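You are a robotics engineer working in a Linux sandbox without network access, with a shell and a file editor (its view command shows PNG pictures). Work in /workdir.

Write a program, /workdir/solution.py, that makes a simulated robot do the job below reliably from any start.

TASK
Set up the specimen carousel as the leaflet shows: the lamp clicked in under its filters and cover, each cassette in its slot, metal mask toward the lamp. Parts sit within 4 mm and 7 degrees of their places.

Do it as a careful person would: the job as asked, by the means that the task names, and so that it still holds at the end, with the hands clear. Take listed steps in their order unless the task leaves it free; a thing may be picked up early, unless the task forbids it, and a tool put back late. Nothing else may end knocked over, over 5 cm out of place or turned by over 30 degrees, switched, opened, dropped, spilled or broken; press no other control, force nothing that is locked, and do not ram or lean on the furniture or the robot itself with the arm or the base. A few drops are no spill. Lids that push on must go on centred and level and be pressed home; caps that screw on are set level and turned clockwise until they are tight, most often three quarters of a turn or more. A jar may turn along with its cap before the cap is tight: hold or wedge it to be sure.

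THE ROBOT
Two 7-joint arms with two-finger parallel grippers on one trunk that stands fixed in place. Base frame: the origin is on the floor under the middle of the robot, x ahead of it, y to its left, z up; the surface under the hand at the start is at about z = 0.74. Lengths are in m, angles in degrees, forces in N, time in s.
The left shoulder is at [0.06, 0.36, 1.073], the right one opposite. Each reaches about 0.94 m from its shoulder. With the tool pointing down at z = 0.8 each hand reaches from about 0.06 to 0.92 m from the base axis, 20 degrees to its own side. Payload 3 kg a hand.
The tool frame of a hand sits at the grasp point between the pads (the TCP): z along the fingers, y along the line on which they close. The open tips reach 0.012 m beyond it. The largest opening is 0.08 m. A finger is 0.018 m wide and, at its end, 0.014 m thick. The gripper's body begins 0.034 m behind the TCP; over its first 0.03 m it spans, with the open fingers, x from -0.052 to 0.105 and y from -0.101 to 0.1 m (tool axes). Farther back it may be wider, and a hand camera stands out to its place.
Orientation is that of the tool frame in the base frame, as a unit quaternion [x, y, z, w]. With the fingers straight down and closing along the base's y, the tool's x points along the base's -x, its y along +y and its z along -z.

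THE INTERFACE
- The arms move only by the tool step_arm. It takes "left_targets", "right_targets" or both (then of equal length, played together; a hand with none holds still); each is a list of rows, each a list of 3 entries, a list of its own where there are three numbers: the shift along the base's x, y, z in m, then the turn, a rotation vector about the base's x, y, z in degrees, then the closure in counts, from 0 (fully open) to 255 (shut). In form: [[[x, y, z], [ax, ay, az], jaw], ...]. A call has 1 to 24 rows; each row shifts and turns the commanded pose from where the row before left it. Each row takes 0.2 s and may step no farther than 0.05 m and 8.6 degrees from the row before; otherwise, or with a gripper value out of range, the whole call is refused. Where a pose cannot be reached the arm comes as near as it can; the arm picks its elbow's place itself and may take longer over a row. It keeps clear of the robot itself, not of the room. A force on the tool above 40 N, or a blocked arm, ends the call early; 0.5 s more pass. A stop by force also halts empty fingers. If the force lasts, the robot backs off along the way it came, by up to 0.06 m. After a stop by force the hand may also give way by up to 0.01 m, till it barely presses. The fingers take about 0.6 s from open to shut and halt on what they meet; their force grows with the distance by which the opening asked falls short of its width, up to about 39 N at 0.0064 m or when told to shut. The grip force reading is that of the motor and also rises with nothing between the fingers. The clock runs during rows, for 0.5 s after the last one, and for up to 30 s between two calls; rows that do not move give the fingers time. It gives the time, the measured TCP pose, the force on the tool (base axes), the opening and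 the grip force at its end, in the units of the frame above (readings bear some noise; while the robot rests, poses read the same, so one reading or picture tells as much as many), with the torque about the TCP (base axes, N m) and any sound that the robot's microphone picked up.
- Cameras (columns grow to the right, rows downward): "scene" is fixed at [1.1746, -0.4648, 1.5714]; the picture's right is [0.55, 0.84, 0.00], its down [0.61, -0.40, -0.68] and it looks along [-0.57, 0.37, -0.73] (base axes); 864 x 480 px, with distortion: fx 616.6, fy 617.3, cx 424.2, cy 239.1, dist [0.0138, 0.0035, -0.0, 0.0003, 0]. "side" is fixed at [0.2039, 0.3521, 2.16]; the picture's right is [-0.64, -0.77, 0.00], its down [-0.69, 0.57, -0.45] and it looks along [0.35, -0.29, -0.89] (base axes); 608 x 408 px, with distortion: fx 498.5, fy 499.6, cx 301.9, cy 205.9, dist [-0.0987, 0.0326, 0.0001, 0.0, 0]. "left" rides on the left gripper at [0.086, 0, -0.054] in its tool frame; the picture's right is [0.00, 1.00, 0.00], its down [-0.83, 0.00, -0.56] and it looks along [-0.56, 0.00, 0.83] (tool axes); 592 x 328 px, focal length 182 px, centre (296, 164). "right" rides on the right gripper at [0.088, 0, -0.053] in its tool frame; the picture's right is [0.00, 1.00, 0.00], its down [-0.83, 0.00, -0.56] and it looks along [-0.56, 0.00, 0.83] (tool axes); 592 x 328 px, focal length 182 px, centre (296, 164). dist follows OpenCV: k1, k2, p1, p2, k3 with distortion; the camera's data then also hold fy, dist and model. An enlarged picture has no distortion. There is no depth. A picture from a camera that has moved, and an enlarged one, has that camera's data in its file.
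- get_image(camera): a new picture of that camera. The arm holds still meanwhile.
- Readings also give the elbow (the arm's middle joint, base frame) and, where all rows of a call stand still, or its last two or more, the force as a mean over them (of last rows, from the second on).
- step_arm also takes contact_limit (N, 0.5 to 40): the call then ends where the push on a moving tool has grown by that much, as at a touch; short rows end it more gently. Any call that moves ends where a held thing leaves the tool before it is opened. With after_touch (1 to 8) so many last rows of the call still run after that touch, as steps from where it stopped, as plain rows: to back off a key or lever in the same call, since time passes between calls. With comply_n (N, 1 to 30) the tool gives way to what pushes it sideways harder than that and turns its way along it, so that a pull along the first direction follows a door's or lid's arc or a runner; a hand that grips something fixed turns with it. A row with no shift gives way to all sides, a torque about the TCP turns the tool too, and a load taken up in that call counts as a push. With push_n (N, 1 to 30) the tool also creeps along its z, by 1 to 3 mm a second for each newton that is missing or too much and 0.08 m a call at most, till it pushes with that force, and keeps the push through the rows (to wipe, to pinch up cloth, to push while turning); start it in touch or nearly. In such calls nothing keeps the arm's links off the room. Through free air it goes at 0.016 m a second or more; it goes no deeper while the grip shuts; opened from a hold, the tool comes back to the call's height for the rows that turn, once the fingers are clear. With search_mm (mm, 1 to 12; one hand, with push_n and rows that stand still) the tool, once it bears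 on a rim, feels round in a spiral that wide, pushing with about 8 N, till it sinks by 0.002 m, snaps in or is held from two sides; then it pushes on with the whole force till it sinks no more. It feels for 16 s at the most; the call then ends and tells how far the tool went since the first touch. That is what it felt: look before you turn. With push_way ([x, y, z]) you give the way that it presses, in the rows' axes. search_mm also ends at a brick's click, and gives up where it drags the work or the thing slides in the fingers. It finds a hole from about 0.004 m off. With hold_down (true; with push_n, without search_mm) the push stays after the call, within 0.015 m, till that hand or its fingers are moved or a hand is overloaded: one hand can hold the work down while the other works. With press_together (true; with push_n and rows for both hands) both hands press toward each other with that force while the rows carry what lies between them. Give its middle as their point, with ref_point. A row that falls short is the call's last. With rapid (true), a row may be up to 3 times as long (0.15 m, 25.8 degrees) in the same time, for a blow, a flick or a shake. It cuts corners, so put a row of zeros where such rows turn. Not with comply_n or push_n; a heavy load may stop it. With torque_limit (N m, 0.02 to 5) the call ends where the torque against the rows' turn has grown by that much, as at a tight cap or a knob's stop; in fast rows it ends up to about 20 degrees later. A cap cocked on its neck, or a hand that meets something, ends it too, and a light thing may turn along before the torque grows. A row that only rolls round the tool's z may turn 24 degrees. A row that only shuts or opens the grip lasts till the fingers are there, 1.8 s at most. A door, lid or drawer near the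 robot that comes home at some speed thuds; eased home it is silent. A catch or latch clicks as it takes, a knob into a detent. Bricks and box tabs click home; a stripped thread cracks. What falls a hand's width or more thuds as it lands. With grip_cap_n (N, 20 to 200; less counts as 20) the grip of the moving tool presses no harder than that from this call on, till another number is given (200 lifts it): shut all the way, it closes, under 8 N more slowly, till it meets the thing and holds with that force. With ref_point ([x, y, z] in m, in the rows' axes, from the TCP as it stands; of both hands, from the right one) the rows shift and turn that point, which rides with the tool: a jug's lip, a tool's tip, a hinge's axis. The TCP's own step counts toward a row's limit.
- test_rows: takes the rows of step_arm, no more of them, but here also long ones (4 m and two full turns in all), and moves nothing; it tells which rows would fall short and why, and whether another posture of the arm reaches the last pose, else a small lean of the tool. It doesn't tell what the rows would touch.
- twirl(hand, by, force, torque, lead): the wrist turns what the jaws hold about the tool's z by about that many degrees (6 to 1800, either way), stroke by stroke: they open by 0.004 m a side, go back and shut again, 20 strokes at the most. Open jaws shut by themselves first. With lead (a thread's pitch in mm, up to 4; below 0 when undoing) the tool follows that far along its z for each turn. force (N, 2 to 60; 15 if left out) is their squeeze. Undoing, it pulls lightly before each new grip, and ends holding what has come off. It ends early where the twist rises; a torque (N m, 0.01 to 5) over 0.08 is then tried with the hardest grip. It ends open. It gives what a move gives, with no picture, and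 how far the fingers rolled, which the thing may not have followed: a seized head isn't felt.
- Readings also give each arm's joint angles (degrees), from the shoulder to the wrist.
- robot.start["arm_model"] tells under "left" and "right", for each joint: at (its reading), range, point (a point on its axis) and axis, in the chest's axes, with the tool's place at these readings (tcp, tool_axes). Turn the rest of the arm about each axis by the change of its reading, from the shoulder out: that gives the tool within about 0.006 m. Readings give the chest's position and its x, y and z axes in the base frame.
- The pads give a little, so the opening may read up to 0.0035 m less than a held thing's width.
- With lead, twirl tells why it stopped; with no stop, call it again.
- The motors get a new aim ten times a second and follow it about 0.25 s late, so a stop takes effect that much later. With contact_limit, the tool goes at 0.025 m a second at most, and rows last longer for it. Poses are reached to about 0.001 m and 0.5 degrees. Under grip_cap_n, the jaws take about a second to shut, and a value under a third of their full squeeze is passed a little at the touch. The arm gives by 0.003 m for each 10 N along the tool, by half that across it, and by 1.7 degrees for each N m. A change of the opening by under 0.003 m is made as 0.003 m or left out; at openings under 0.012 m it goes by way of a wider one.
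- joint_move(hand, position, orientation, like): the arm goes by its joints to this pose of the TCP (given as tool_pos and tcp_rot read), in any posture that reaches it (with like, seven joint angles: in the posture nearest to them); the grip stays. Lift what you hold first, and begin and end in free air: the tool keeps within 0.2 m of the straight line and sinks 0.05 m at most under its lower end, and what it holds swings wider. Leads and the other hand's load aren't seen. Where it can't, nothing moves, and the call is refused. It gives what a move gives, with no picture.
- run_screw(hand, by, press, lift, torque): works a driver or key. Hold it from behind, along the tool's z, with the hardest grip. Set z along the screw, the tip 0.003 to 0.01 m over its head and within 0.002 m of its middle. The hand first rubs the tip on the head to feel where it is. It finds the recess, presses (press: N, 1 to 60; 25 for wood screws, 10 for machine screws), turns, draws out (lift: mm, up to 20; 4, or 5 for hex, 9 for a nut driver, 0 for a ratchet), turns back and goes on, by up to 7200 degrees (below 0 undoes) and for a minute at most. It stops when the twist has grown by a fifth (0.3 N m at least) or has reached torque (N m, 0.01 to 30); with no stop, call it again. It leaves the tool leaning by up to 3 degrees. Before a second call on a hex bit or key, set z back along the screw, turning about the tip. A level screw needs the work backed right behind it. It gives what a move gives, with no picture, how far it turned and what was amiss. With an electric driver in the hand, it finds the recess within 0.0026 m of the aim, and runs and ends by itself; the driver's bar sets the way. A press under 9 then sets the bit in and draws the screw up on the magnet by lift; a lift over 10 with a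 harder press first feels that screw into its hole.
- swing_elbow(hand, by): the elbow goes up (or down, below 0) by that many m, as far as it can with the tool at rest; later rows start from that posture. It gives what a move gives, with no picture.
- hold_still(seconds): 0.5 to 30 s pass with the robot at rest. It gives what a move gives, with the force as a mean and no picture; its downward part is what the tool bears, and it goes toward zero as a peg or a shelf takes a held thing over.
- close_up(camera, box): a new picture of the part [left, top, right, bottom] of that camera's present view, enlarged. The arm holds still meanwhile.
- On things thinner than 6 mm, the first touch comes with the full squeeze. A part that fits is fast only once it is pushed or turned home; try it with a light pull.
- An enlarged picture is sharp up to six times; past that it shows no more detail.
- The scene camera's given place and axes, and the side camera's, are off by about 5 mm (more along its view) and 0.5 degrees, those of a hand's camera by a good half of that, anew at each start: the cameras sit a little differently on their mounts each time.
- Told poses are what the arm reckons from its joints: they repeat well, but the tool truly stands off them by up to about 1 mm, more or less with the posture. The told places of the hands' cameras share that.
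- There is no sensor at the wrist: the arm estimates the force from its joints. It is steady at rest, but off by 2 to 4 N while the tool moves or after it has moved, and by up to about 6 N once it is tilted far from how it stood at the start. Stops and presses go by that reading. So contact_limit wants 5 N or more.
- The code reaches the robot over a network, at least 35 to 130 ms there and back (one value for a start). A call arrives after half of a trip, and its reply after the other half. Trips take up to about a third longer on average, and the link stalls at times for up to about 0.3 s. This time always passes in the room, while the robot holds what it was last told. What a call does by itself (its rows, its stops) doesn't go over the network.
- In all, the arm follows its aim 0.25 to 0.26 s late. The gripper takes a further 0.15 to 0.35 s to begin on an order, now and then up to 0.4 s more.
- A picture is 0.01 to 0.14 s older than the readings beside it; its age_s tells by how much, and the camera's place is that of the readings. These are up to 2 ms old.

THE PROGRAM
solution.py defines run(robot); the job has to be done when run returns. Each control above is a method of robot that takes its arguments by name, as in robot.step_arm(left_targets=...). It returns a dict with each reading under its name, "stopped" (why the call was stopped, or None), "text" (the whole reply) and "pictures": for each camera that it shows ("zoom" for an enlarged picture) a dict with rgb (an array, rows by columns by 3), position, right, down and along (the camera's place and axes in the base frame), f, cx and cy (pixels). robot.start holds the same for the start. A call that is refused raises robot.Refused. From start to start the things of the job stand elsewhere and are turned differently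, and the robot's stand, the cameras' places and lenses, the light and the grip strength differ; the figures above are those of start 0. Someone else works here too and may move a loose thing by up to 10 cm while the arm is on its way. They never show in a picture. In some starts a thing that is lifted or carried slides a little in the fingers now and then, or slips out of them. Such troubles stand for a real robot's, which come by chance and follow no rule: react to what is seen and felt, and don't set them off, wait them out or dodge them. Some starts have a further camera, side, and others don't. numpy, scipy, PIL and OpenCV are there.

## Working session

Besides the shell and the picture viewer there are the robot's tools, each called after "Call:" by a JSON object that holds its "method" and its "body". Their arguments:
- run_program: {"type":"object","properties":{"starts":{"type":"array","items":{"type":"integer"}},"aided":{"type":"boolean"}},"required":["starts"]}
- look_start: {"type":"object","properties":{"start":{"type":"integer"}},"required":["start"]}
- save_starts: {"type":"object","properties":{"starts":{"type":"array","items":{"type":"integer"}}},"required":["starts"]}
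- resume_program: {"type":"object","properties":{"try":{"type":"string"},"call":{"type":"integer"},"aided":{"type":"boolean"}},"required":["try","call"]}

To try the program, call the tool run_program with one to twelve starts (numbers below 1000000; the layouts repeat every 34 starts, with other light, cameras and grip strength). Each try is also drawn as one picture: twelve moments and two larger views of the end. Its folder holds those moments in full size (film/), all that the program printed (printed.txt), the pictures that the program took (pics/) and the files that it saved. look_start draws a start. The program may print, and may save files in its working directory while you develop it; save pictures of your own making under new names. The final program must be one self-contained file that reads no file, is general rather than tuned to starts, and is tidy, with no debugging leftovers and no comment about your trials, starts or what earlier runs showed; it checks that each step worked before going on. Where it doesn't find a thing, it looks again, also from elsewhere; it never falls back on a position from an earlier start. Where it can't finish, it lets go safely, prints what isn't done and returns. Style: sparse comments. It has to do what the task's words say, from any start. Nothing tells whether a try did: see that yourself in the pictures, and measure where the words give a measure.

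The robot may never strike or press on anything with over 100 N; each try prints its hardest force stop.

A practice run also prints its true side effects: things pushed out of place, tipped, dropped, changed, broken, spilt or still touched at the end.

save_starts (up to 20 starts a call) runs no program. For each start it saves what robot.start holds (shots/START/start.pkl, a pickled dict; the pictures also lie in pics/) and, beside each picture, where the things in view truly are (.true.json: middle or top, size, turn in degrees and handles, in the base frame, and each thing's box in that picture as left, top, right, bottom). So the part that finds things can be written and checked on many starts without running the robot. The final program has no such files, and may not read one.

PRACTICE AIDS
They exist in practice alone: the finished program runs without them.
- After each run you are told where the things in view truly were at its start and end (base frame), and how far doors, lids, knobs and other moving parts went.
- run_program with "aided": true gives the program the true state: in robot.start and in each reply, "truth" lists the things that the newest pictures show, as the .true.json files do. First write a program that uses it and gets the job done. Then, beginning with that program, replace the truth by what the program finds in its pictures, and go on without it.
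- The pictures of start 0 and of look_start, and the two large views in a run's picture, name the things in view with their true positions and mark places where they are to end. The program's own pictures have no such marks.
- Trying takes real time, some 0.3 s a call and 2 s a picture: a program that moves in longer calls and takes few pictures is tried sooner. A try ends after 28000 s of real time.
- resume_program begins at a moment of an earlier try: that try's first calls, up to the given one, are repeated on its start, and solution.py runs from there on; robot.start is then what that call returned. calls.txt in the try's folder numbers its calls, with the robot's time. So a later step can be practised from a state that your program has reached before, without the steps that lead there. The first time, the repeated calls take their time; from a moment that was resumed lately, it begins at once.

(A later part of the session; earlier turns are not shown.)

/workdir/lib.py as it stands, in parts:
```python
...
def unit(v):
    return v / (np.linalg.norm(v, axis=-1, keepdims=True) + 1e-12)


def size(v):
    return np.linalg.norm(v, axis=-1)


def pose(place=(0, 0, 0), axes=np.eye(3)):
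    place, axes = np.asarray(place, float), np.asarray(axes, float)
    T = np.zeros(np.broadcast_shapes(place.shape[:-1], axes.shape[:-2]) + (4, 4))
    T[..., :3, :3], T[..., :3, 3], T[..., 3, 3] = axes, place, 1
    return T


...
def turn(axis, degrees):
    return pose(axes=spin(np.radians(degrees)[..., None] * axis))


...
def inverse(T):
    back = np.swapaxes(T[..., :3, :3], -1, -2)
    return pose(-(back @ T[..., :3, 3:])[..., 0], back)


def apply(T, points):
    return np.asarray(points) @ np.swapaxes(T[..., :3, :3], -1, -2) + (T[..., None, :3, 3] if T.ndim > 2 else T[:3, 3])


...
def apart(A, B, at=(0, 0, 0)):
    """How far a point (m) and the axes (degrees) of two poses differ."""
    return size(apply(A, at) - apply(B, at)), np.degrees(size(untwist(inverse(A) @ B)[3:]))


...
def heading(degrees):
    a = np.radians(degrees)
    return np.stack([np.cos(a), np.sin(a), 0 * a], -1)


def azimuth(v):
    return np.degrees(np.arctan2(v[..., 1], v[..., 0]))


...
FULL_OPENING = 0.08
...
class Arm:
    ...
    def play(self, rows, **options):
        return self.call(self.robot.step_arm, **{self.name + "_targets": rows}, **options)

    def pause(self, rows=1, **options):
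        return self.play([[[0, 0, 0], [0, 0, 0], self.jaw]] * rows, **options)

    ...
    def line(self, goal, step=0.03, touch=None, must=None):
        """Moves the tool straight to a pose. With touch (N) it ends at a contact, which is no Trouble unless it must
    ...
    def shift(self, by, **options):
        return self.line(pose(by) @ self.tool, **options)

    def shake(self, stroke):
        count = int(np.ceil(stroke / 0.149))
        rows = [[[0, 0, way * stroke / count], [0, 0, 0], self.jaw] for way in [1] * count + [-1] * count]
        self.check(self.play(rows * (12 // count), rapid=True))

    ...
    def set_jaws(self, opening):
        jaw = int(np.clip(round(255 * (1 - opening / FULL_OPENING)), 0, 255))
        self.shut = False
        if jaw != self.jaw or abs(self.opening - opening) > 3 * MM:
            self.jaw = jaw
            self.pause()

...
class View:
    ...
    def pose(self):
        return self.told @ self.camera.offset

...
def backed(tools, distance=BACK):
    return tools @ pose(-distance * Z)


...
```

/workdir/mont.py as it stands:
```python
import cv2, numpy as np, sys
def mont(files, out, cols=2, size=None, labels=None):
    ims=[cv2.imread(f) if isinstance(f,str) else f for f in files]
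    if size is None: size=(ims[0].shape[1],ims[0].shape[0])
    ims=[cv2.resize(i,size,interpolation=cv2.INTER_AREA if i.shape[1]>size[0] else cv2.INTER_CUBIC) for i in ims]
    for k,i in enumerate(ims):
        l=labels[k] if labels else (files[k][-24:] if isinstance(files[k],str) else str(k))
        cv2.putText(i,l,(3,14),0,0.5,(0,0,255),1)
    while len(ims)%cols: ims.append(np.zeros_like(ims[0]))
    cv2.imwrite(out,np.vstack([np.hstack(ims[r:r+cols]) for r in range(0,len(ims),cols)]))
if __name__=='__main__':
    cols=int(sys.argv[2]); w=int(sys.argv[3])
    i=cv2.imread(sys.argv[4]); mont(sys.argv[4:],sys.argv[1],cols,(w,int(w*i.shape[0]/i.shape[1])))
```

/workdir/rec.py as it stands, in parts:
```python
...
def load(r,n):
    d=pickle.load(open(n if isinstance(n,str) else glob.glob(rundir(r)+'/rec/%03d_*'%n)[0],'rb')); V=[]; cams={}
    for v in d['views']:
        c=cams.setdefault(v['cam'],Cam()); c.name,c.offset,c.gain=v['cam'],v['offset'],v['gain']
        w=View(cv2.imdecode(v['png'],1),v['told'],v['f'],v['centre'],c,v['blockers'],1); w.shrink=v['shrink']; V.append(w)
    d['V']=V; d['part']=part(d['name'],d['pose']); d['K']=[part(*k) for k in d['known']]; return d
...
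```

View /workdir/v/a.png

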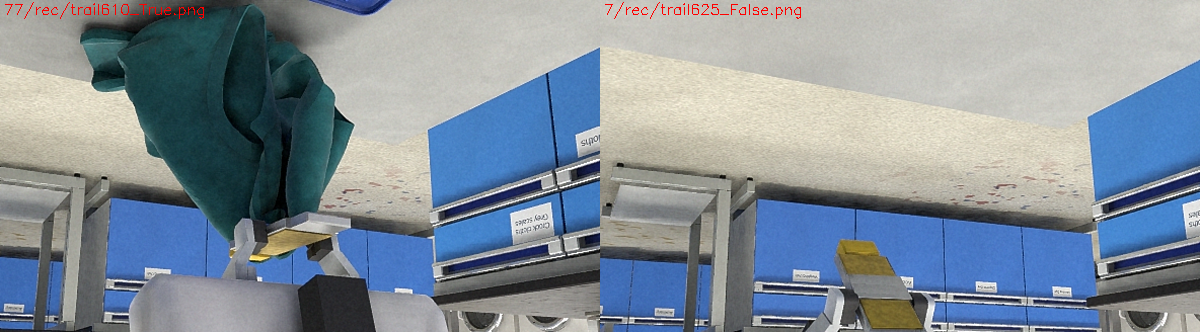

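```bash
cd /workdir && ls runs/046_start177/ runs/046_start177/film | head -40; python3 - <<'E'
import pickle,glob,numpy as np
for f in sorted(glob.glob('runs/046_start177/rec/[0-9]*.pkl')):
    d=pickle.load(open(f,'rb'))
    t=[t for t in d['truth'] if 'shirt' in t['name']]
    n=int(f.split('/')[-1][:3])
    if t and 95<n<125: print(f.split('/')[-1],np.round(t[0]['centre'],3),{k:np.round(v[:3,3],3) for k,v in d['tools'].items()})
E
sed -n 608,628p runs/046_start177/calls.txt | cut -c1-200
```

```text
runs/046_start177/:
calls.txt
film
film.png
log.txt
pics
printed.txt
rec
solution.py

runs/046_start177/film:
00_0s.png
01_44s.png
02_124s.png
03_195s.png
04_302s.png
05_468s.png
06_754s.png
07_929s.png
08_1144s.png
09_1412s.png
10_1764s.png
11_1996s.png
097_sight_blue.pkl [ 0.679 -0.396  0.771] {'left': array([0.36, 0.5 , 1.16]), 'right': array([ 0.675, -0.194,  0.839])}
098_sight_blue.pkl [ 0.679 -0.396  0.771] {'left': array([0.36, 0.5 , 1.16]), 'right': array([ 0.674, -0.2  ,  0.791])}
099_sight_load_blue.pkl [ 0.679 -0.396  0.77 ] {'left': array([0.36, 0.5 , 1.16]), 'right': array([ 0.674, -0.207,  0.832])}
102_sight_yellow.pkl [ 0.679 -0.396  0.77 ] {'left': array([0.36, 0.5 , 1.16]), 'right': array([ 0.66 , -0.24 ,  0.838])}
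103_sight_yellow.pkl [ 0.679 -0.396  0.77 ] {'left': array([0.36, 0.5 , 1.16]), 'right': array([ 0.661, -0.265,  0.791])}
104_sight_load_yellow.pkl [0.708 0.036 0.817] {'left': array([ 0.535, -0.037,  1.037]), 'right': array([ 0.673, -0.338,  0.978])}
105_sight_load_yellow.pkl [0.708 0.036 0.817] {'left': array([0.42 , 0.094, 0.942]), 'right': array([ 0.42 , -0.026,  0.861])}
106_sight_load_yellow.pkl [0.708 0.036 0.817] {'left': array([0.42 , 0.051, 0.915]), 'right': array([ 0.42 , -0.026,  0.861])}
107_sight_load_yellow.pkl [0.708 0.036 0.817] {'left': array([0.42 , 0.025, 0.899]), 'right': array([ 0.42 , -0.094,  0.903])}
108_sight_load_yellow.pkl [0.708 0.036 0.817] {'left': array([0.674, 0.157, 1.007]), 'right': array([ 0.36, -0.5 ,  1.16])}
109_sight_load_yellow.pkl [0.708 0.036 0.816] {'left': array([0.674, 0.158, 0.909]), 'right': array([ 0.36, -0.5 ,  1.16])}
110_sight_load_yellow.pkl [0.708 0.036 0.816] {'left': array([0.674, 0.158, 0.908]), 'right': array([ 0.36, -0.5 ,  1.16])}
111_gauge_yellow.pkl [0.709 0.036 0.816] {'left': array([0.673, 0.156, 0.946]), 'right': array([ 0.36, -0.5 ,  1.16])}
112_sight_yellow.pkl [0.709 0.036 0.816] {'left': array([0.675, 0.16 , 0.917]), 'right': array([ 0.36 , -0.5  ,  1.161])}
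113_gauge_yellow.pkl [0.709 0.036 0.815] {'left': array([0.672, 0.154, 0.948]), 'right': array([ 0.36, -0.5 ,  1.16])}
114_sight_yellow.pkl [0.709 0.036 0.815] {'left': array([0.675, 0.159, 0.917]), 'right': array([ 0.36 , -0.5  ,  1.161])}
115_gauge_yellow.pkl [0.709 0.036 0.815] {'left': array([0.672, 0.154, 0.948]), 'right': array([ 0.36, -0.5 ,  1.16])}
116_recheck_pink.pkl [0.709 0.036 0.815] {'left': array([0.36, 0.5 , 1.16]), 'right': array([ 0.598, -0.318,  1.049])}
117_stock_carousel.pkl [0.709 0.036 0.815] {'left': array([0.36, 0.5 , 1.16]), 'right': array([ 0.598, -0.318,  1.049])}
118_sight_teal.pkl [0.709 0.036 0.815] {'left': array([0.36, 0.5 , 1.16]), 'right': array([ 0.559, -0.305,  0.841])}
119_sight_teal.pkl [0.709 0.036 0.815] {'left': array([0.36, 0.5 , 1.16]), 'right': array([ 0.556, -0.295,  0.792])}
120_sight_load_teal.pkl [0.709 0.036 0.815] {'left': array([0.36, 0.5 , 1.16]), 'right': array([ 0.554, -0.29 ,  0.832])}
121_sight_load_teal.pkl [0.709 0.036 0.815] {'left': array([0.42 , 0.091, 0.952]), 'right': array([ 0.42 , -0.025,  0.854])}
122_sight_load_teal.pkl [0.709 0.036 0.815] {'left': array([0.42 , 0.049, 0.924]), 'right': array([ 0.42 , -0.025,  0.854])}
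123_sight_load_teal.pkl [0.709 0.036 0.815] {'left': array([0.42 , 0.025, 0.905]), 'right': array([ 0.42 , -0.092,  0.9  ])}
124_sight_load_teal.pkl [0.709 0.036 0.815] {'left': array([0.627, 0.017, 1.007]), 'right': array([ 0.36, -0.5 ,  1.16])}
608 751.5 s step_arm
609 754.1 s joint_move
610 754.2 s close_up
611 757.8 s step_arm
612 759.5 s step_arm
613 761.2 s joint_move
614 763.0 s joint_move
615 767.7 s step_arm
616 770.0 s step_arm
617 775.4 s step_arm
618 776.9 s step_arm
619 778.4 s step_arm
620 779.6 s joint_move
621 781.8 s joint_move
622 784.0 s joint_move
623 786.0 s step_arm
624 788.7 s joint_move
625 788.8 s close_up
626 788.9 s close_up
627 791.7 s joint_move
628 794.5 s joint_move
```

```bash
cd /workdir && for r in 046_start172 046_start206 046_start211; do echo == $r; grep -B6 -A22 -m1 "trails_cloth True" runs/$r/log.txt | cut -c1-190; done; sed -n 1,271p src/b_arm.py | grep -n "def " 
```

```text
== 046_start172
 675.5 stock  cloth 21
 682.0   104 sight yellow s0.61 q0.56/0.56 n161 moved 0.4 1.1 err [-0.  -0.   0.4] tilt 87.9/88 yaw -0.3 
 682.0   close_on #637 left yellow cassette cost 2.2 w 31 open 43 tip [3.5 0.  8. ] z [10.  0. -0.]
 685.7   105 sight yellow s0.71 q0.58/0.56 n318 moved 0.1 0.4 err [-0.  -0.2  0.4] tilt 87.8/88 yaw -0.2 
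 689.5     grasp left 30.1/31.0 True
 689.5     way_out [ 0.  0. 20.] [ 20.  -45.8   0. ]
 700.6     trails_cloth True
 718.2    #655 step_arm stopped in row 11 (left hand): the force on the tool changed by as much as was asked; the  [] [array([ 0.5,  3.5, -5.2])]
 731.5     trails_cloth True
 746.8    #669 step_arm stopped in row 10 (left hand): the force on the tool changed by as much as was asked; the  [] [array([ 1.3,  3.8, -5.9])]
 759.3     trails_cloth True
 777.5    #682 step_arm stopped in row 18 (left hand): the force on the tool changed by as much as was asked; the  [] [array([  3.3,   8.8, -13. ])]
 792.5     trails_cloth True
 809.9    #695 step_arm stopped in row 24 (left hand): the held thing left the tool; the commanded pose is now the ['heard: thud'] [array([-1.4, -1.2, -0.1])]
 813.1 !! the yellow cassette slipped out of the left hand
 814.3 MOVE #698 yellow cassette []
 841.7 stock yellow ? cloth 0
 872.5    #777 joint_move  ['heard: thud'] []
 893.6 stock  cloth 27
 910.4   108 sight yellow s0.48 q0.42/0.42 n212 moved 0.7 1.3 err [ 0.  -0.5  0.4] tilt 87.7/87 yaw 0.6 
 910.4   close_on #819 right yellow cassette cost 4.5 w 38 open 50 tip [-7.  0. 41.] z [-10.   0.  -0.]
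 943.0   109 sight yellow s0.55 q0.41/0.38 n388 moved 0.6 1.4 err [ 0.4 -0.2  0.1] tilt 88.2/87 yaw 0.6 
 946.3    #823 step_arm stopped in row 6 (right hand): the force on the tool changed by as much as was asked; the  [] [array([-0.8,  0.6,  0. ])]
 952.6     grasp right 39.7/37.5 True
 952.6 !! the fingers have cloth along with the yellow cassette
 956.6 MOVE #827 yellow cassette []
 972.7 stock  cloth 27
 972.7     look_for yellow cassette off 3 mm 3 deg roll 9 err [ 0.3 -0.8  0.6] tilt 86.0/86 yaw 0.3 rack [614.5 159.6 750.3]
 981.7   111 sight yellow s0.52 q0.49/0.49 n189 moved 0.5 1.3 err [ 0.1 -0.6  1. ] tilt 85.2/86 yaw 0.3 
== 046_start206
 677.7 stock  cloth 21
 682.8   100 sight yellow s0.60 q0.56/0.56 n161 moved 0.9 0.7 err [-0.   0.3  0.3] tilt 87.7/88 yaw -0.5 
 682.8   close_on #602 left yellow cassette cost 2.1 w 31 open 43 tip [3.5 0.  8. ] z [10.  0. -0.]
 686.5   101 sight yellow s0.70 q0.59/0.57 n318 moved 0.2 0.3 err [-0.1  0.1  0.4] tilt 87.5/88 yaw -0.4 
 690.7     grasp left 29.6/31.0 True
 690.7     way_out [ 0.  0. 20.] [-18.4 -46.5   0. ]
 701.7     trails_cloth True
 718.9    #620 step_arm stopped in row 12 (left hand): the force on the tool changed by as much as was asked; the  [] [array([ 0.3,  1.8, -5. ])]
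 730.3     trails_cloth True
 747.2    #632 step_arm stopped in row 11 (left hand): the force on the tool changed by as much as was asked; the  [] [array([ 3.2,  5.7, -8.7])]
 759.9     trails_cloth True
 789.4     trails_cloth False
 789.4   102 sight_load yellow s0.42 q0.57/0.57 n145 moved 9.4 8.9 err [-0.1 -0.  -0.2] tilt 141.0/141 yaw -0.1 
 804.6   103 sight_load yellow s0.77 q0.54/0.50 n325 moved 0.7 0.6 err [0.6 1.2 0.9] tilt 49.6/49 yaw -0.1 
 805.9   104 sight_load yellow s0.79 q0.53/0.49 n329 moved 0.8 0.3 err [0.4 0.5 0.5] tilt 49.5/49 yaw -0.2 
 809.6     grasp right 25.2/25.6 True
 812.2   105 sight_load yellow s0.82 q0.55/0.52 n333 moved 0.6 0.5 err [-0.1  0.6 -0. ] tilt 49.5/49 yaw -0.0 
 812.2   hand_over True
 821.5   106 sight_load yellow s0.62 q0.53/0.53 n177 moved 5.4 1.9 err [-0.1  0.2  0.2] tilt 2.7/3 yaw -0.2 
 821.5     line_up [  -0.7   -0.6 -116.5] 1.9 deg carousel s0.47 q0.62/0.62 n233 -0.0003
 827.0   107 sight_load yellow s0.56 q0.61/0.61 n175 moved 0.6 0.2 err [ 0.2 -0.1  0.5] tilt 0.6/1 yaw 0.1 
 827.0     line_up [  0.6  -0.5 -22.6] 0.6 deg carousel s0.24 q0.45/0.45 n166 -0.0
 828.1   108 sight_load yellow s0.60 q0.60/0.60 n176 moved 0.2 0.1 err [0.5 0.7 0. ] tilt 1.1/1 yaw 0.4 
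 828.1     line_up [  0.3  -0.3 -20.8] 0.3 deg carousel s0.24 q0.49/0.49 n166 0.0003
 832.5    #686 step_arm stopped in row 14 (right hand): the force on the tool changed by as much as was asked; the [] [array([ 0.2, -1.8,  0.7])]
 832.5     pressed, to go [0.6 0.1 0.1]
 835.8   109 gauge yellow s0.64 q0.57/0.57 n202 moved 0.8 0.3 err [ 0.  -0.   0.1] tilt 0.2/0 yaw -0.3 
 835.8 MOVE #690 teal cassette []
 854.4 stock  cloth 24
== 046_start211
 626.9   put_down True
 631.9   92 sight yellow s0.67 q0.69/0.69 n171 moved 0.8 179.4 err [-0.   0.3  1. ] tilt 89.9/90 yaw -0.0 
 631.9   close_on #493 right yellow cassette cost 0.5 w 38 open 49 tip [ 6.8  0.  51.8] z [9.7 0.  2.6]
 637.5   93 sight yellow s0.77 q0.70/0.65 n358 moved 0.2 0.6 err [0.2 0.4 1.1] tilt 89.3/90 yaw -0.0 
 641.8     grasp right 37.6/37.5 True
 641.8     way_out [0. 0. 8.] [-8.6  8.3  0. ]
 651.2     trails_cloth True
 684.6     trails_cloth False
 684.6   94 sight_load yellow s0.65 q0.48/0.48 n184 moved 2.4 1.4 err [-0.2  1.   0.8] tilt 135.0/135 yaw -0.1 
 698.8   95 sight_load yellow s0.66 q0.38/0.38 n366 moved 1.1 0.6 err [-0.4  1.3 -0.2] tilt 47.8/48 yaw -0.2 
 700.2   96 sight_load yellow s0.67 q0.39/0.37 n360 moved 0.2 0.5 err [-0.5  1.7 -0.3] tilt 47.8/48 yaw -0.5 
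 704.4     grasp left 25.2/25.6 True
 707.3   97 sight_load yellow s0.82 q0.48/0.51 n343 moved 1.1 0.5 err [-0.5  1.3 -0.2] tilt 47.6/48 yaw -0.3 
 707.3   hand_over True
 718.6   98 sight_load yellow s0.57 q0.59/0.59 n174 moved 1.3 0.2 err [-0.4  0.6 -0.2] tilt 0.7/1 yaw 0.2 
 718.6     line_up [   0.5    0.1 -119.7] 0.2 deg carousel s0.25 q0.54/0.54 n237 0.0001
 724.5   99 sight_load yellow s0.57 q0.63/0.63 n174 moved 0.5 0.2 err [-0.5  0.7 -0.1] tilt 0.8/1 yaw -0.1 
 724.5     line_up [ -0.5  -0.2 -24. ] 0.1 deg carousel s0.23 q0.40/0.40 n151 -0.0001
 725.6   100 sight_load yellow s0.57 q0.59/0.59 n174 moved 0.4 0.2 err [-0.2  0.3  0.5] tilt 0.8/1 yaw -0.3 
 725.6     line_up [  0.3   0.3 -20.4] 0.3 deg carousel s0.23 q0.38/0.38 n150 0.0001
 730.1    #551 step_arm stopped in row 14 (left hand): the force on the tool changed by as much as was asked; the  [] [array([-0.2,  2.7, -0.5])]
 730.1     pressed, to go [ 0.2 -0.   0.3]
 733.6   101 gauge yellow s0.61 q0.58/0.58 n202 moved 0.8 0.4 err [-0.7  0.5  0.4] tilt 0.4/0 yaw -0.0 
 733.6 MOVE #555 teal cassette []
 756.2   102 recheck pink s0.80 q0.55/0.55 n611 moved 4.3 2.4 err [ 0.7  1.3 -0.5] tilt 90.6/90 yaw 0.4 
 756.2   103 recheck rack s0.83 q0.35/0.33 n1436 moved 4.0 0.9  
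 756.2 stock  cloth 20
 756.2     look_for teal cassette off 1 mm 1 deg roll -9 err [-0.7  1.   0.1] tilt 95.9/95 yaw 0.4 rack [ 631.4 -157.1  750.3]
 770.4   105 sight teal s0.75 q0.68/0.68 n193 moved 0.8 0.5 err [-0.4  1.3  0.8] tilt 96.0/95 yaw 0.3 
13:def fingers(opening, stroke=0):
20:def hand_boxes(opening):
27:    def __init__(self, model, chest):
37:    def forward(self, q):
48:    def solve(self, goals, near=None):
80:    def beyond(self, tools):
86:    def strain(self, q):
92:    def limbs(self, q):
95:        def limb(a, b, across, half):
110:    def __init__(self, robot, name):
122:    def read(self, reply):
129:    def hold(self, part):
133:    def boxes(self, q=None, rigid=None):
140:    def route(self, goal, fixed, count=12, margin=0.02):
153:        def free(a, b):
163:        def cost(a, b):
179:    def call(self, control, **arguments):
188:    def play(self, rows, **options):
191:    def pause(self, rows=1, **options):
194:    def check(self, reply, goal=None):
206:    def through(self, tools, **options):
217:    def line(self, goal, step=0.03, touch=None, must=None):
230:    def shift(self, by, **options):
233:    def shake(self, stroke):
238:    def swing_to(self, q):
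243:    def leg(self, q):
256:    def set_jaws(self, opening):
263:    def grasp(self, width):
269:    def release(self, room=4 * MM):
```

```bash
cd /workdir && sed -n 118,271p src/b_arm.py
```

```text
        self.other = self.held = self.grip = self.taken = self.width = None
        self.read(start)
        self.camera = Camera(robot, name, self)

    def read(self, reply):
        self.tool = pose(reply[self.name + "_tool_pos"], Rotation.from_quat(reply[self.name + "_tcp_rot"]).as_matrix())
        self.q = np.radians(reply[self.name + "_joint angles"])
        self.opening = reply[self.name + "_opening"]
        if self.held:
            self.held.pose = self.tool @ self.grip

    def hold(self, part):
        self.held, self.width, self.layings = part, self.opening, 0
        self.grip = self.taken = inverse(self.tool) @ part.pose

    def boxes(self, q=None, rigid=None):
        """The boxes of the arm and of what rides on its tool (the hand and its load), for each of the postures q."""
        q = self.q[None] if q is None else q
        if rigid is None:
            rigid = join(hand_boxes(self.opening), self.grip @ self.held.shape.boxes if self.held else [])
        return np.concatenate([self.chain.forward(q)[0][:, None] @ rigid, self.chain.limbs(q)], 1)

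    def route(self, goal, fixed, count=12, margin=0.02):
        """Postures that lead to the goal by moves that are straight in the joints and stay clear; or None."""
        ends = np.array([self.q, goal])
        tools = self.chain.forward(ends)[0]
        lifts = [pose(Z * up + X * back) @ tools for up, back in ((0.06, 0), (0.12, -0.03), (0.22, -0.08))]
        above, reached = self.chain.solve(join(*lifts), np.tile(ends, (3, 1)))
        rests = self.rest[None].repeat(2, 0)
        rests[:, 6] = ends[:, 6]
        between = self.q + RANDOM.random((count, 7)) * (goal - self.q)
        between[:, 1] -= 0.5 * RANDOM.random(count)
        nodes = np.concatenate([ends, above[reached], rests, between])
        room = np.minimum(margin, 0.7 * clearance(self.boxes(ends), fixed))

        def free(a, b):
            share = np.linspace(0, 1, int(np.abs(nodes[a] - nodes[b]).max() / 0.04) + 3)[:, None]
            q = nodes[a] + share * (nodes[b] - nodes[a])
            path = self.chain.forward(q)[0][:, :3, 3]
            bulge = size(path - path[0] - share * (path[-1] - path[0])).max()
            if bulge > 0.18 or path[:, 2].min() < path[[0, -1], 2].min() - 0.04:
                return False
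            needed = np.minimum(margin, (room + 0.1 * size(path[:, None] - tools[:, :3, 3])).min(1))
            return (clearance(self.boxes(q), fixed) >= needed)[1:].all()

        def cost(a, b):
            return 0 if a == b else 0.7 + np.abs(nodes[a] - nodes[b]).max()

        queue, done = [(0, 0, [0])], set()
        while queue:
            _, spent, trail = heapq.heappop(queue)
            here = trail[-1]
            if here in done or (here and not free(trail[-2], here)):
                continue
            if here == 1:
                return nodes[trail[1:]]
            done.add(here)
            for k in set(range(len(nodes))) - done:
                heapq.heappush(queue, (spent + cost(here, k) + cost(k, 1), spent + cost(here, k), trail + [k]))
        return None

    def call(self, control, **arguments):
        try:
            reply = control(**arguments)
        except self.robot.Refused as refusal:
            raise Trouble(f"the {self.name} arm refused a move: {refusal}")
        self.other.read(reply)
        self.read(reply)
        return reply

    def play(self, rows, **options):
        return self.call(self.robot.step_arm, **{self.name + "_targets": rows}, **options)

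    def pause(self, rows=1, **options):
        return self.play([[[0, 0, 0], [0, 0, 0], self.jaw]] * rows, **options)

    def check(self, reply, goal=None):
        """Raises Trouble if the load is gone or the tool didn't get to its goal."""
        if self.held and reply["stopped"] and goal is not None:
            self.pause(3)
        if self.held and abs(self.opening - self.width) > max(4 * MM, 0.15 * self.width):
            part, self.held = self.held, None
            part.lose()
            raise Trouble(f"the {part.name} slipped out of the {self.name} hand")
        if goal is not None and differ(goal, self.tool, 8 * MM, 4):
            self.chain.shunned.append(self.chain.solve(goal[None], self.q)[0][0])
            raise Trouble(f"the {self.name} arm fell short: {reply['stopped'] or 'out of reach'}")

    def through(self, tools, **options):
        """Plays the rows that lead through these poses, of which the first is the present one."""
        shifts = np.diff(tools[:, :3, 3], axis=0)
        swings = Rotation.from_matrix((tools[1:] @ inverse(tools[:-1]))[:, :3, :3]).as_rotvec(degrees=True)
        rows = [[shift, swing, self.jaw] for shift, swing in zip(shifts.tolist(), swings.tolist())]
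        for done in range(0, len(rows), 24):
            reply = self.play(rows[done:done + 24], **options)
            if reply["stopped"]:
                break
        return reply

    def line(self, goal, step=0.03, touch=None, must=None):
        """Moves the tool straight to a pose. With touch (N) it ends at a contact, which is no Trouble unless it must
        get there."""
        for _ in range(2):
            shift, swing = (goal - self.tool)[:3, 3], untwist(goal @ inverse(self.tool))[3:]
            share = np.linspace(0, 1, int(max(size(shift) / step, np.degrees(size(swing)) / 7)) + 2)[:, None]
            tools = pose(self.tool[:3, 3] + share * shift, spin(share * swing) @ self.tool[:3, :3])
            reply = self.through(tools, **({"contact_limit": touch} if touch else {}))
            if touch or reply["stopped"] or not differ(goal, self.tool, 3 * MM, 2):
                break
        self.check(reply, goal if must or not touch else None)
        return reply

    def shift(self, by, **options):
        return self.line(pose(by) @ self.tool, **options)

    def shake(self, stroke):
        count = int(np.ceil(stroke / 0.149))
        rows = [[[0, 0, way * stroke / count], [0, 0, 0], self.jaw] for way in [1] * count + [-1] * count]
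        self.check(self.play(rows * (12 // count), rapid=True))

    def swing_to(self, q):
        """Goes to a posture by the joints, in short legs, as a long joint move may take a way of its own."""
        for posture in np.linspace(self.q, q, int(np.abs(q - self.q).max() / np.radians(80)) + 2)[1:]:
            self.leg(posture)

    def leg(self, q):
        """One joint move; where that is refused, rows along the same way."""
        goal = self.chain.forward(q[None])[0][0]
        try:
            reply = self.call(self.robot.joint_move, hand=self.name, position=goal[:3, 3].tolist(),
                              orientation=Rotation.from_matrix(goal[:3, :3]).as_quat().tolist(),
                              like=np.degrees(q).tolist())
        except Trouble:
            path = self.chain.forward(np.linspace(self.q, q, 41))[0][:, :3, 3]
            count = int(max(np.abs(q - self.q).sum() / 0.14, 40 * size(np.diff(path, axis=0)).max() / 0.035)) + 2
            reply = self.through(self.chain.forward(np.linspace(self.q, q, count))[0])
        self.check(reply, goal)

    def set_jaws(self, opening):
        jaw = int(np.clip(round(255 * (1 - opening / FULL_OPENING)), 0, 255))
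        self.shut = False
        if jaw != self.jaw or abs(self.opening - opening) > 3 * MM:
            self.jaw = jaw
            self.pause()

    def grasp(self, width):
        """Shuts the fingers as far as their full force needs; whether they met something of that width."""
        self.set_jaws(width - 11 * MM if width > 24 * MM else 0)
        self.shut = True
        return -4 * MM < self.opening - width < 3 * MM

    def release(self, room=4 * MM):
        self.held = None
        self.set_jaws(self.opening + 2 * room + MM)
```

```bash
cd /workdir && sed -n 648,660p runs/046_start172/calls.txt | cut -c1-100; cat > xw.py <<'E'
# experiments on a snag, from the moment when the helper has shut on the cloth
import sys; sys.path.insert(0,'/workdir')
import dev,lib
from lib import *
def make(hand,mode):
    def f(j,robot):
        arm=j.arms[hand=='right']; helper=arm.other
        arm.jaw=int(round(255*(1-(arm.opening+0.001-0.011)/0.08))); helper.jaw=255
        way=arm.tool[:3,0]*np.sign(arm.tool[2,0]); t0=arm.tool.copy()
        def say(tag,r=None,pic=True):
            s=''
            if pic:
                g=robot.get_image(camera=hand); c=[t for t in g['truth'] if 'cassette' in t['name']]
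                c=min(c,key=lambda t:size(arm.tool[:3,3]-t['centre'])); s=' in tool %s'%(apply(inverse(arm.tool),np.array(c['centre']))*1e3).round(1)
            print(tag,'went %.0f'%((arm.tool-t0)[:3,3]@way*1e3),'F %.0f'%(np.dot(r[hand+'_ft_force'],way) if r else 0),(r and r['stopped'] or '')[:30],s,'open %.1f'%(helper.opening*1e3))
        say('start')
        mode(arm,way,say,robot)
        for c in('scene',):
            cv2.imwrite('end_%s.png'%c,robot.get_image(camera=c)['pictures'][c]['rgb'][...,::-1])
    return f
def twist_mode(force,amp=8,n=3):
    def mode(arm,way,say,robot):
        r=arm.shift(0.12*way,step=0.005,touch=force-4); say('taut',r)
        for k in range(4):
            seq=([1]*n+[-1]*2*n+[1]*n)*(6//n)
            r=arm.play([[[0,0,0],(way*amp*s).tolist(),arm.jaw] for s in seq],push_n=force,push_way=way.tolist()); say('twist',r)
            if abs(np.dot(r[arm.name+'_ft_force'],way))<4: break
    return mode
E
cat > solution.py <<'E'
import sys; sys.path.insert(0,'/workdir')
import dev,xw
def run(robot): dev.run(robot,state=('046_start172',594),job=xw.make('left',xw.twist_mode(17)))
E
```

```text
648 700.6 s joint_move
649 700.7 s close_up
650 703.1 s step_arm
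651 704.6 s step_arm
652 707.4 s joint_move
653 712.0 s step_arm
654 715.3 s step_arm
655 718.2 s step_arm
656 720.0 s step_arm
657 721.5 s step_arm
658 722.2 s step_arm
659 723.2 s joint_move
660 725.5 s joint_move
```

Call:
{"method": "resume_program", "body": {"try": "046_start172", "call": 654, "aided": true}}

```text
start 172: the program ran to its end; ended at 744 s after 12 calls; force stops 0; side effects: gs tee was pushed out of place; lc yellow is still touched; gs tee is still touched; picture: runs/047_start172/film.png
truly, at the start (base frame, m): specimen carousel middle [0.68, -0.093, 0.769], turned -167.0 degrees; panel cassette middle [0.494, 0.223, 0.76], turned 94.0 degrees; swatch cassette middle [0.657, 0.164, 0.756], turned 144.0 degrees; swatch cassette middle [0.757, 0.138, 0.754], turned -131.0 degrees; swatch cassette middle [0.526, 0.276, 0.756], turned 159.0 degrees; swatch cassette middle [0.484, 0.031, 0.746], turned -101.0 degrees; swatch cassette middle [0.55, 0.092, 0.753], turned 156.0 degrees; swatch cassette middle [0.629, 0.214, 0.765], turned 34.0 degrees; swatch cassette middle [0.645, 0.047, 0.758], turned 16.0 degrees; swatch cassette middle [0.791, 0.251, 0.75], turned 55.0 degrees; narrow filter middle [0.659, -0.315, 0.792], turned 52.0 degrees; wide filter middle [0.693, -0.407, 0.801], turned 88.0 degrees; lamp cover middle [0.547, -0.308, 0.759], turned 78.0 degrees; xenon lamp middle [0.588, -0.403, 0.791], turned 88.0 degrees; teal t-shirt middle [0.571, 0.396, 0.771], its own corners (two of the hem, then the upper outer ends) [[0.56, 0.428, 0.749], [0.554, 0.402, 0.741], [0.486, 0.335, 0.741], [0.672, 0.423, 0.742]], the middle of its top edge [0.588, 0.352, 0.742], 22% lying open; parts tray middle [0.615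, 0.16, 0.75], turned 78.0 degrees
truly, at the end (base frame, m): specimen carousel middle [0.68, -0.093, 0.769], turned -167.0 degrees; panel cassette middle [0.639, -0.031, 0.83], turned 33.0 degrees; swatch cassette middle [0.607, -0.072, 0.83], turned 73.0 degrees; swatch cassette middle [0.61, -0.124, 0.83], turned 113.0 degrees; swatch cassette middle [0.533, 0.29, 1.032], turned 155.0 degrees; swatch cassette middle [0.697, -0.168, 0.83], turned -167.0 degrees; swatch cassette middle [0.74, -0.14, 0.83], turned -127.0 degrees; swatch cassette middle [0.627, 0.214, 0.764], turned 34.0 degrees; swatch cassette middle [0.388, -0.06, 0.746], turned 30.0 degrees; swatch cassette middle [0.791, 0.251, 0.75], turned 55.0 degrees; narrow filter middle [0.679, -0.094, 0.829], turned 69.0 degrees; wide filter middle [0.68, -0.095, 0.831], turned 95.0 degrees; lamp cover middle [0.68, -0.095, 0.893], turned 64.0 degrees; xenon lamp middle [0.68, -0.094, 0.83], turned 98.0 degrees; teal t-shirt middle [0.577, 0.4, 0.824], its own corners (two of the hem, then the upper outer ends) [[0.559, 0.428, 0.747], [0.553, 0.402, 0.741], [0.56, 0.375, 0.941], [0.673, 0.407, 0.743]], the middle of its top edge [0.563, 0.325, 0.835], 17% lying open; parts tray middle [0.615, 0.16, 0.75], turned 78.0 degrees
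```

```bash
cd /workdir && cat runs/047_start172/printed.txt; ls runs/047_start172/pics; python3 mont.py v/a.png 2 600 $(ls runs/047_start172/pics/*left.png | sed -n '2p;$p') runs/047_start172/end_scene.png
```

```text
704_left.json
704_left.png
706_left.json
706_left.png
708_left.json
708_left.png
711_left.json
711_left.png
713_left.json
713_left.png
715_left.json
715_left.png
716_scene.json
716_scene.png
```

View /workdir/v/a.png

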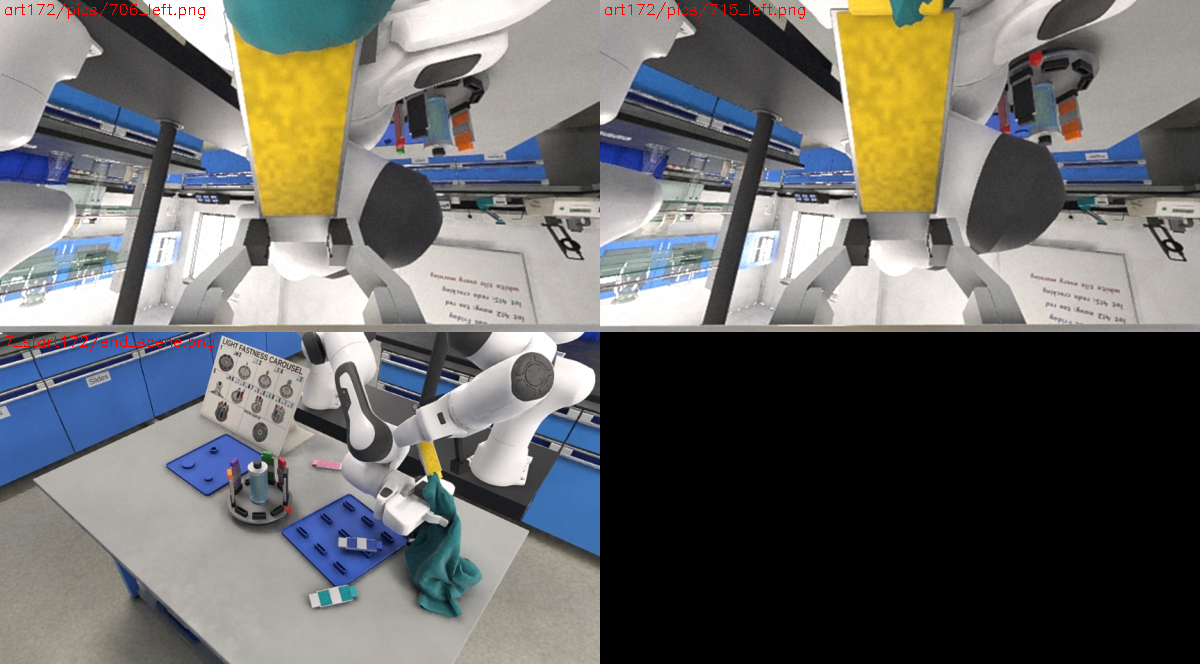

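```bash
cd /workdir && cut -c1-220 runs/047_start172/log.txt
```

```text
 715.3 !! start went 0 F 0   in tool [48.2 -0.4 10. ] open 6.2
 721.5    #2 step_arm stopped in row 8 (left hand): the force on the tool changed by as much as was asked; the c [] [array([-1.4,  0.8, -2.5])]
 721.5 !! taut went 24 F -2 stopped in row 8 (left hand):   in tool [47.8  0.5 10.9] open 6.2
 727.0 !! twist went 44 F -13   in tool [48.7  0.2 12.8] open 6.2
 732.4 !! twist went 55 F -16   in tool [48.9 -0.5 15. ] open 6.2
 737.8 !! twist went 56 F -17   in tool [48.7  0.2 14.5] open 6.2
 743.4 !! twist went 57 F -19   in tool [49.5  0.1 14.5] open 6.2
```

```bash
cd /workdir && cat >> xw.py <<'E'
def seq_mode(arm,way,say,robot):
    n=[0]
    def snap():
        n[0]+=1; r=robot.close_up(camera=arm.name,box=[196,0,396,111]); cv2.imwrite('z%d.png'%n[0],r['pictures']['zoom']['rgb'][...,::-1])
    def tug(force,amp=8):
        seq=([1]*3+[-1]*6+[1]*3)*2
        r=arm.play([[[0,0,0],(way*amp*s).tolist(),arm.jaw] for s in seq],push_n=force,push_way=way.tolist()); say('tug %d'%force,r); snap()
        return abs(np.dot(r[arm.name+'_ft_force'],way))<4
    arm.shift(0.03*way,step=0.005,touch=13)
    for f in(17,17,21,21):
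        if tug(f): return
    for ax in (1,2):
        arm.shift(-0.03*way); side=arm.tool[:3,ax]*0.04
        r=arm.play([[(side*s).tolist(),[0,0,0],arm.jaw] for s in [1,-2,2,-2,2,-2,2,-2,2,-2,2,-2,2,-1]],rapid=True); say('jiggle',r); snap()
        arm.shift(0.03*way,step=0.005,touch=13)
        if tug(21): return
    for f in(25,28):
        if tug(f): return
E
sed -i 's/xw.twist_mode(17)/xw.seq_mode/' solution.py
```

```text
(no output)
```

Call:
{"method": "resume_program", "body": {"try": "046_start172", "call": 654, "aided": true}}

```text
start 172: the program ran to its end; ended at 738 s after 12 calls; force stops 0; side effects: gs tee was pushed out of place; lc yellow is still touched; gs tee is still touched; picture: runs/048_start172/film.png
truly, at the start (base frame, m): specimen carousel middle [0.68, -0.093, 0.769], turned -167.0 degrees; panel cassette middle [0.494, 0.223, 0.76], turned 94.0 degrees; swatch cassette middle [0.657, 0.164, 0.756], turned 144.0 degrees; swatch cassette middle [0.757, 0.138, 0.754], turned -131.0 degrees; swatch cassette middle [0.526, 0.276, 0.756], turned 159.0 degrees; swatch cassette middle [0.484, 0.031, 0.746], turned -101.0 degrees; swatch cassette middle [0.55, 0.092, 0.753], turned 156.0 degrees; swatch cassette middle [0.629, 0.214, 0.765], turned 34.0 degrees; swatch cassette middle [0.645, 0.047, 0.758], turned 16.0 degrees; swatch cassette middle [0.791, 0.251, 0.75], turned 55.0 degrees; narrow filter middle [0.659, -0.315, 0.792], turned 52.0 degrees; wide filter middle [0.693, -0.407, 0.801], turned 88.0 degrees; lamp cover middle [0.547, -0.308, 0.759], turned 78.0 degrees; xenon lamp middle [0.588, -0.403, 0.791], turned 88.0 degrees; teal t-shirt middle [0.571, 0.396, 0.771], its own corners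 (two of the hem, then the upper outer ends) [[0.56, 0.428, 0.749], [0.554, 0.402, 0.741], [0.486, 0.335, 0.741], [0.672, 0.423, 0.742]], the middle of its top edge [0.588, 0.352, 0.742], 22% lying open; parts tray middle [0.615, 0.16, 0.75], turned 78.0 degrees
truly, at the end (base frame, m): specimen carousel middle [0.68, -0.093, 0.769], turned -167.0 degrees; panel cassette middle [0.639, -0.031, 0.83], turned 33.0 degrees; swatch cassette middle [0.607, -0.072, 0.83], turned 73.0 degrees; swatch cassette middle [0.61, -0.124, 0.83], turned 113.0 degrees; swatch cassette middle [0.511, 0.232, 1.087], turned 155.0 degrees; swatch cassette middle [0.697, -0.168, 0.83], turned -167.0 degrees; swatch cassette middle [0.74, -0.14, 0.83], turned -127.0 degrees; swatch cassette middle [0.627, 0.214, 0.764], turned 34.0 degrees; swatch cassette middle [0.388, -0.06, 0.746], turned 30.0 degrees; swatch cassette middle [0.791, 0.251, 0.75], turned 55.0 degrees; narrow filter middle [0.679, -0.094, 0.829], turned 69.0 degrees; wide filter middle [0.68, -0.095, 0.831], turned 95.0 degrees; lamp cover middle [0.68, -0.095, 0.893], turned 64.0 degrees; teal t-shirt middle [0.577, 0.402, 0.819], its own corners (two of the hem, then the upper outer ends) [[0.559, 0.427, 0.747], [0.553, 0.402, 0.741], [0.556, 0.384, 0.93], [0.673, 0.407, 0.742]], the middle of its top edge [0.565, 0.327, 0.832], 16% lying open; parts tray middle [0.615, 0.16, 0.75], turned 78.0 degrees
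```

```bash
cd /workdir && cut -c1-160 runs/048_start172/log.txt; python3 mont.py v/a.png 4 300 $(ls -v runs/048_start172/z*.png)
```

```text
 715.3 !! start went 0 F 0   in tool [48.2 -0.4 10. ] open 6.2
 721.1    #2 step_arm stopped in row 6 (left hand): the force on the tool changed by as much as was asked; the c [] [array([ 0.2,  3.8, -4.8])]
 726.6 !! tug 17 went 45 F -13   in tool [48.5  0.7 11.8] open 6.2
 732.1 !! tug 17 went 54 F -14   in tool [49.1  0.3 13.6] open 6.2
 737.6 !! tug 21 went 139 F 2   in tool [48.5  0.3 14.5] open 5.9
```

View /workdir/v/a.png

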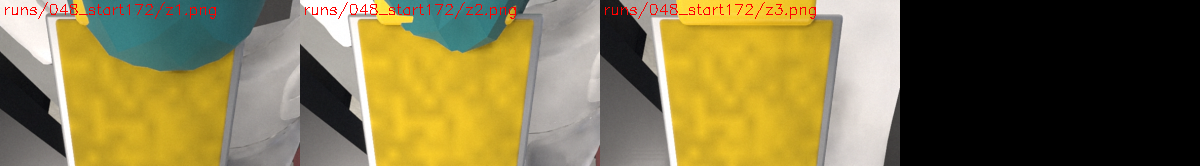

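```bash
cd /workdir && cat >> xw.py <<'E'
def plain_mode(arm,way,say,robot):
    n=[0]; helper=arm.other
    def snap():
        n[0]+=1; r=robot.get_image(camera='scene'); p=r['pictures']['scene']; c=helper.tool[:3,3]-p['position']
        u,v=p['cx']+p['f']*c@p['right']/(c@p['along']),p['cy']+p['f']*c@p['down']/(c@p['along'])
        u,v=np.clip(u,150,714),np.clip(v,100,380)
        r=robot.close_up(camera='scene',box=[int(u-150),int(v-100),int(u+150),int(v+100)]); cv2.imwrite('z%d.png'%n[0],r['pictures']['zoom']['rgb'][...,::-1])
    snap(); t0=arm.tool
    for f in(15,19,22,22,22):
        r=arm.pause(24,push_n=f,push_way=way.tolist()); say('tug %d'%f,r)
        if apart(t0,arm.tool)[0]>0.11: break
    snap(); helper.set_jaws(FULL_OPENING); snap(); helper.line(backed(helper.tool,0.1)); snap()
    for k in (0,1):
        helper.shift(0.08*Z); snap()
E
cat > solution.py <<'E'
import sys; sys.path.insert(0,'/workdir')
import dev,xw
def run(robot): dev.run(robot,state=('046_start177',570),job=xw.make('right',xw.plain_mode))
E
```

```text
(no output)
```

Call:
{"method": "resume_program", "body": {"try": "046_start177", "call": 616, "aided": true}}

```text
start 177: the program ran to its end; ended at 793 s after 21 calls; force stops 1, the hardest at 56 N; side effects: gs tee was pushed out of place; lc yellow is still touched; gs tee is still touched; picture: runs/049_start177/film.png
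truly, at the start (base frame, m): specimen carousel middle [0.638, 0.089, 0.769], turned 12.0 degrees; panel cassette middle [0.772, -0.121, 0.759], turned 71.0 degrees; swatch cassette middle [0.776, -0.187, 0.754], turned 32.0 degrees; swatch cassette middle [0.562, -0.103, 0.764], turned -173.0 degrees; swatch cassette middle [0.662, -0.278, 0.757], turned 1.0 degrees; swatch cassette middle [0.59, -0.206, 0.751], turned -160.0 degrees; swatch cassette middle [0.483, -0.137, 0.752], turned 119.0 degrees; swatch cassette middle [0.669, -0.241, 0.76], turned -9.0 degrees; swatch cassette middle [0.643, -0.124, 0.757], turned -84.0 degrees; swatch cassette middle [0.538, -0.294, 0.754], turned -46.0 degrees; narrow filter middle [0.669, 0.345, 0.792], turned -111.0 degrees; wide filter middle [0.535, 0.386, 0.801], turned -87.0 degrees; lamp cover middle [0.716, 0.265, 0.759], turned 38.0 degrees; xenon lamp middle [0.639, 0.392, 0.791], turned -87.0 degrees; parts tray middle [0.613, 0.335, 0.749], turned -87.0 degrees; teal t-shirt middle [0.679, -0.396, 0.771], its own corners (two of the hem, then the upper outer ends) [[0.69, -0.428, 0.749], [0.697, -0.402, 0.741], [0.764, -0.337, 0.741], [0.579, -0.423, 0.742]], the middle of its top edge [0.661, -0.352, 0.742], 22% lying open
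truly, at the end (base frame, m): specimen carousel middle [0.638, 0.089, 0.769], turned 12.0 degrees; panel cassette middle [0.678, 0.026, 0.83], turned -148.0 degrees; swatch cassette middle [0.71, 0.067, 0.83], turned -108.0 degrees; swatch cassette middle [0.708, 0.118, 0.83], turned -68.0 degrees; swatch cassette middle [0.62, -0.183, 1.075], turned 3.0 degrees; swatch cassette middle [0.622, 0.165, 0.83], turned 12.0 degrees; swatch cassette middle [0.578, 0.137, 0.83], turned 52.0 degrees; swatch cassette middle [0.42, 0.03, 0.746], turned 0.0 degrees; swatch cassette middle [0.645, -0.121, 0.756], turned -85.0 degrees; swatch cassette middle [0.543, -0.297, 0.753], turned -50.0 degrees; narrow filter middle [0.638, 0.091, 0.829], turned -137.0 degrees; wide filter middle [0.638, 0.09, 0.831], turned -142.0 degrees; lamp cover middle [0.638, 0.09, 0.893], turned 27.0 degrees; xenon lamp middle [0.638, 0.09, 0.83], turned -114.0 degrees; teal t-shirt middle [0.647, -0.311, 0.823], its own corners (two of the hem, then the upper outer ends) [[0.686, -0.386, 0.743], [0.703, -0.358, 0.741], [0.672, -0.181, 0.999], [0.575, -0.306, 0.742]], the middle of its top edge [0.675, -0.209, 0.85], 22% lying open; parts tray middle [0.636, -0.158, 0.75], turned -90.0 degrees
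```

```bash
cd /workdir && cut -c1-160 runs/049_start177/log.txt; python3 mont.py v/a.png 3 400 $(ls -v runs/049_start177/z*.png)
```

```text
 770.0 !! start went 0 F 0   in tool [4.9 0.1 7.4] open 6.2
 783.9 !! tug 15 went 80 F 1   in tool [4.7 0.1 8.3] open 6.2
 785.5 !! tug 19 went 109 F -1   in tool [ 4.7 -0.2  8.3] open 6.2
 786.5 !! tug 22 went 111 F 1   in tool [5.4 0.3 7.6] open 6.2
 793.0    #21 step_arm stopped in row 3 (left hand): the force on the tool passed its limit at 56 N (the readings [] [array([ 2.2,  0.5, -5.1])]
 793.0 STOP Trouble('the left arm fell short: stopped in row 3 (left hand): the force on the tool passed its limit at 56 N (the readings are from after the stop
```

View /workdir/v/a.png

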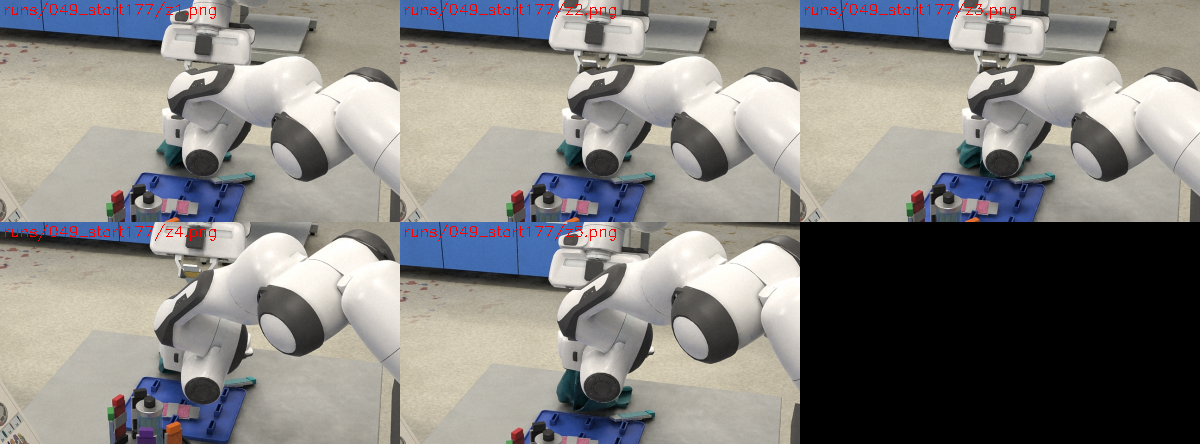

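```bash
cd /workdir && cat >> xw.py <<'E'
def shed_mode(arm,way,say,robot):
    n=[0]; helper=arm.other
    def snap(tag):
        n[0]+=1; r=robot.get_image(camera=helper.name); cv2.imwrite('z%d.png'%n[0],r['pictures'][helper.name]['rgb'][...,::-1])
        t=[t for t in r['truth'] if 'shirt' in t['name']]
        print(n[0],tag,helper.tool[:3,3]*1e3,'z',helper.tool[:3,2]*10,'x',helper.tool[:3,0]*10,t and np.array([t[0]['centre'],t[0]['own_corners'][2]]).ravel()*1e3)
    snap('shut'); arm.pause(24,push_n=15,push_way=way.tolist()); snap('pulled')
    arm.shift(0.1*Z+0.1*arm.side*Y)
    helper.set_jaws(FULL_OPENING); snap('open'); helper.line(backed(helper.tool,0.05)); snap('back')
    ax=unit(np.cross(Z,helper.tool[:3,2]))
    for k in range(3):
        try: helper.line(pose(helper.tool[:3,3]-0.02*heading(azimuth(helper.tool[:3,2])),turn(ax,20)[:3,:3]@helper.tool[:3,:3]))
        except Trouble as t: print(t)
        snap('tip')
    helper.shake(0.05); snap('shake')
    helper.line(backed(helper.tool,0.06)); snap('back')
E
sed -i 's/xw.plain_mode/xw.shed_mode/' solution.py
```

```text
(no output)
```

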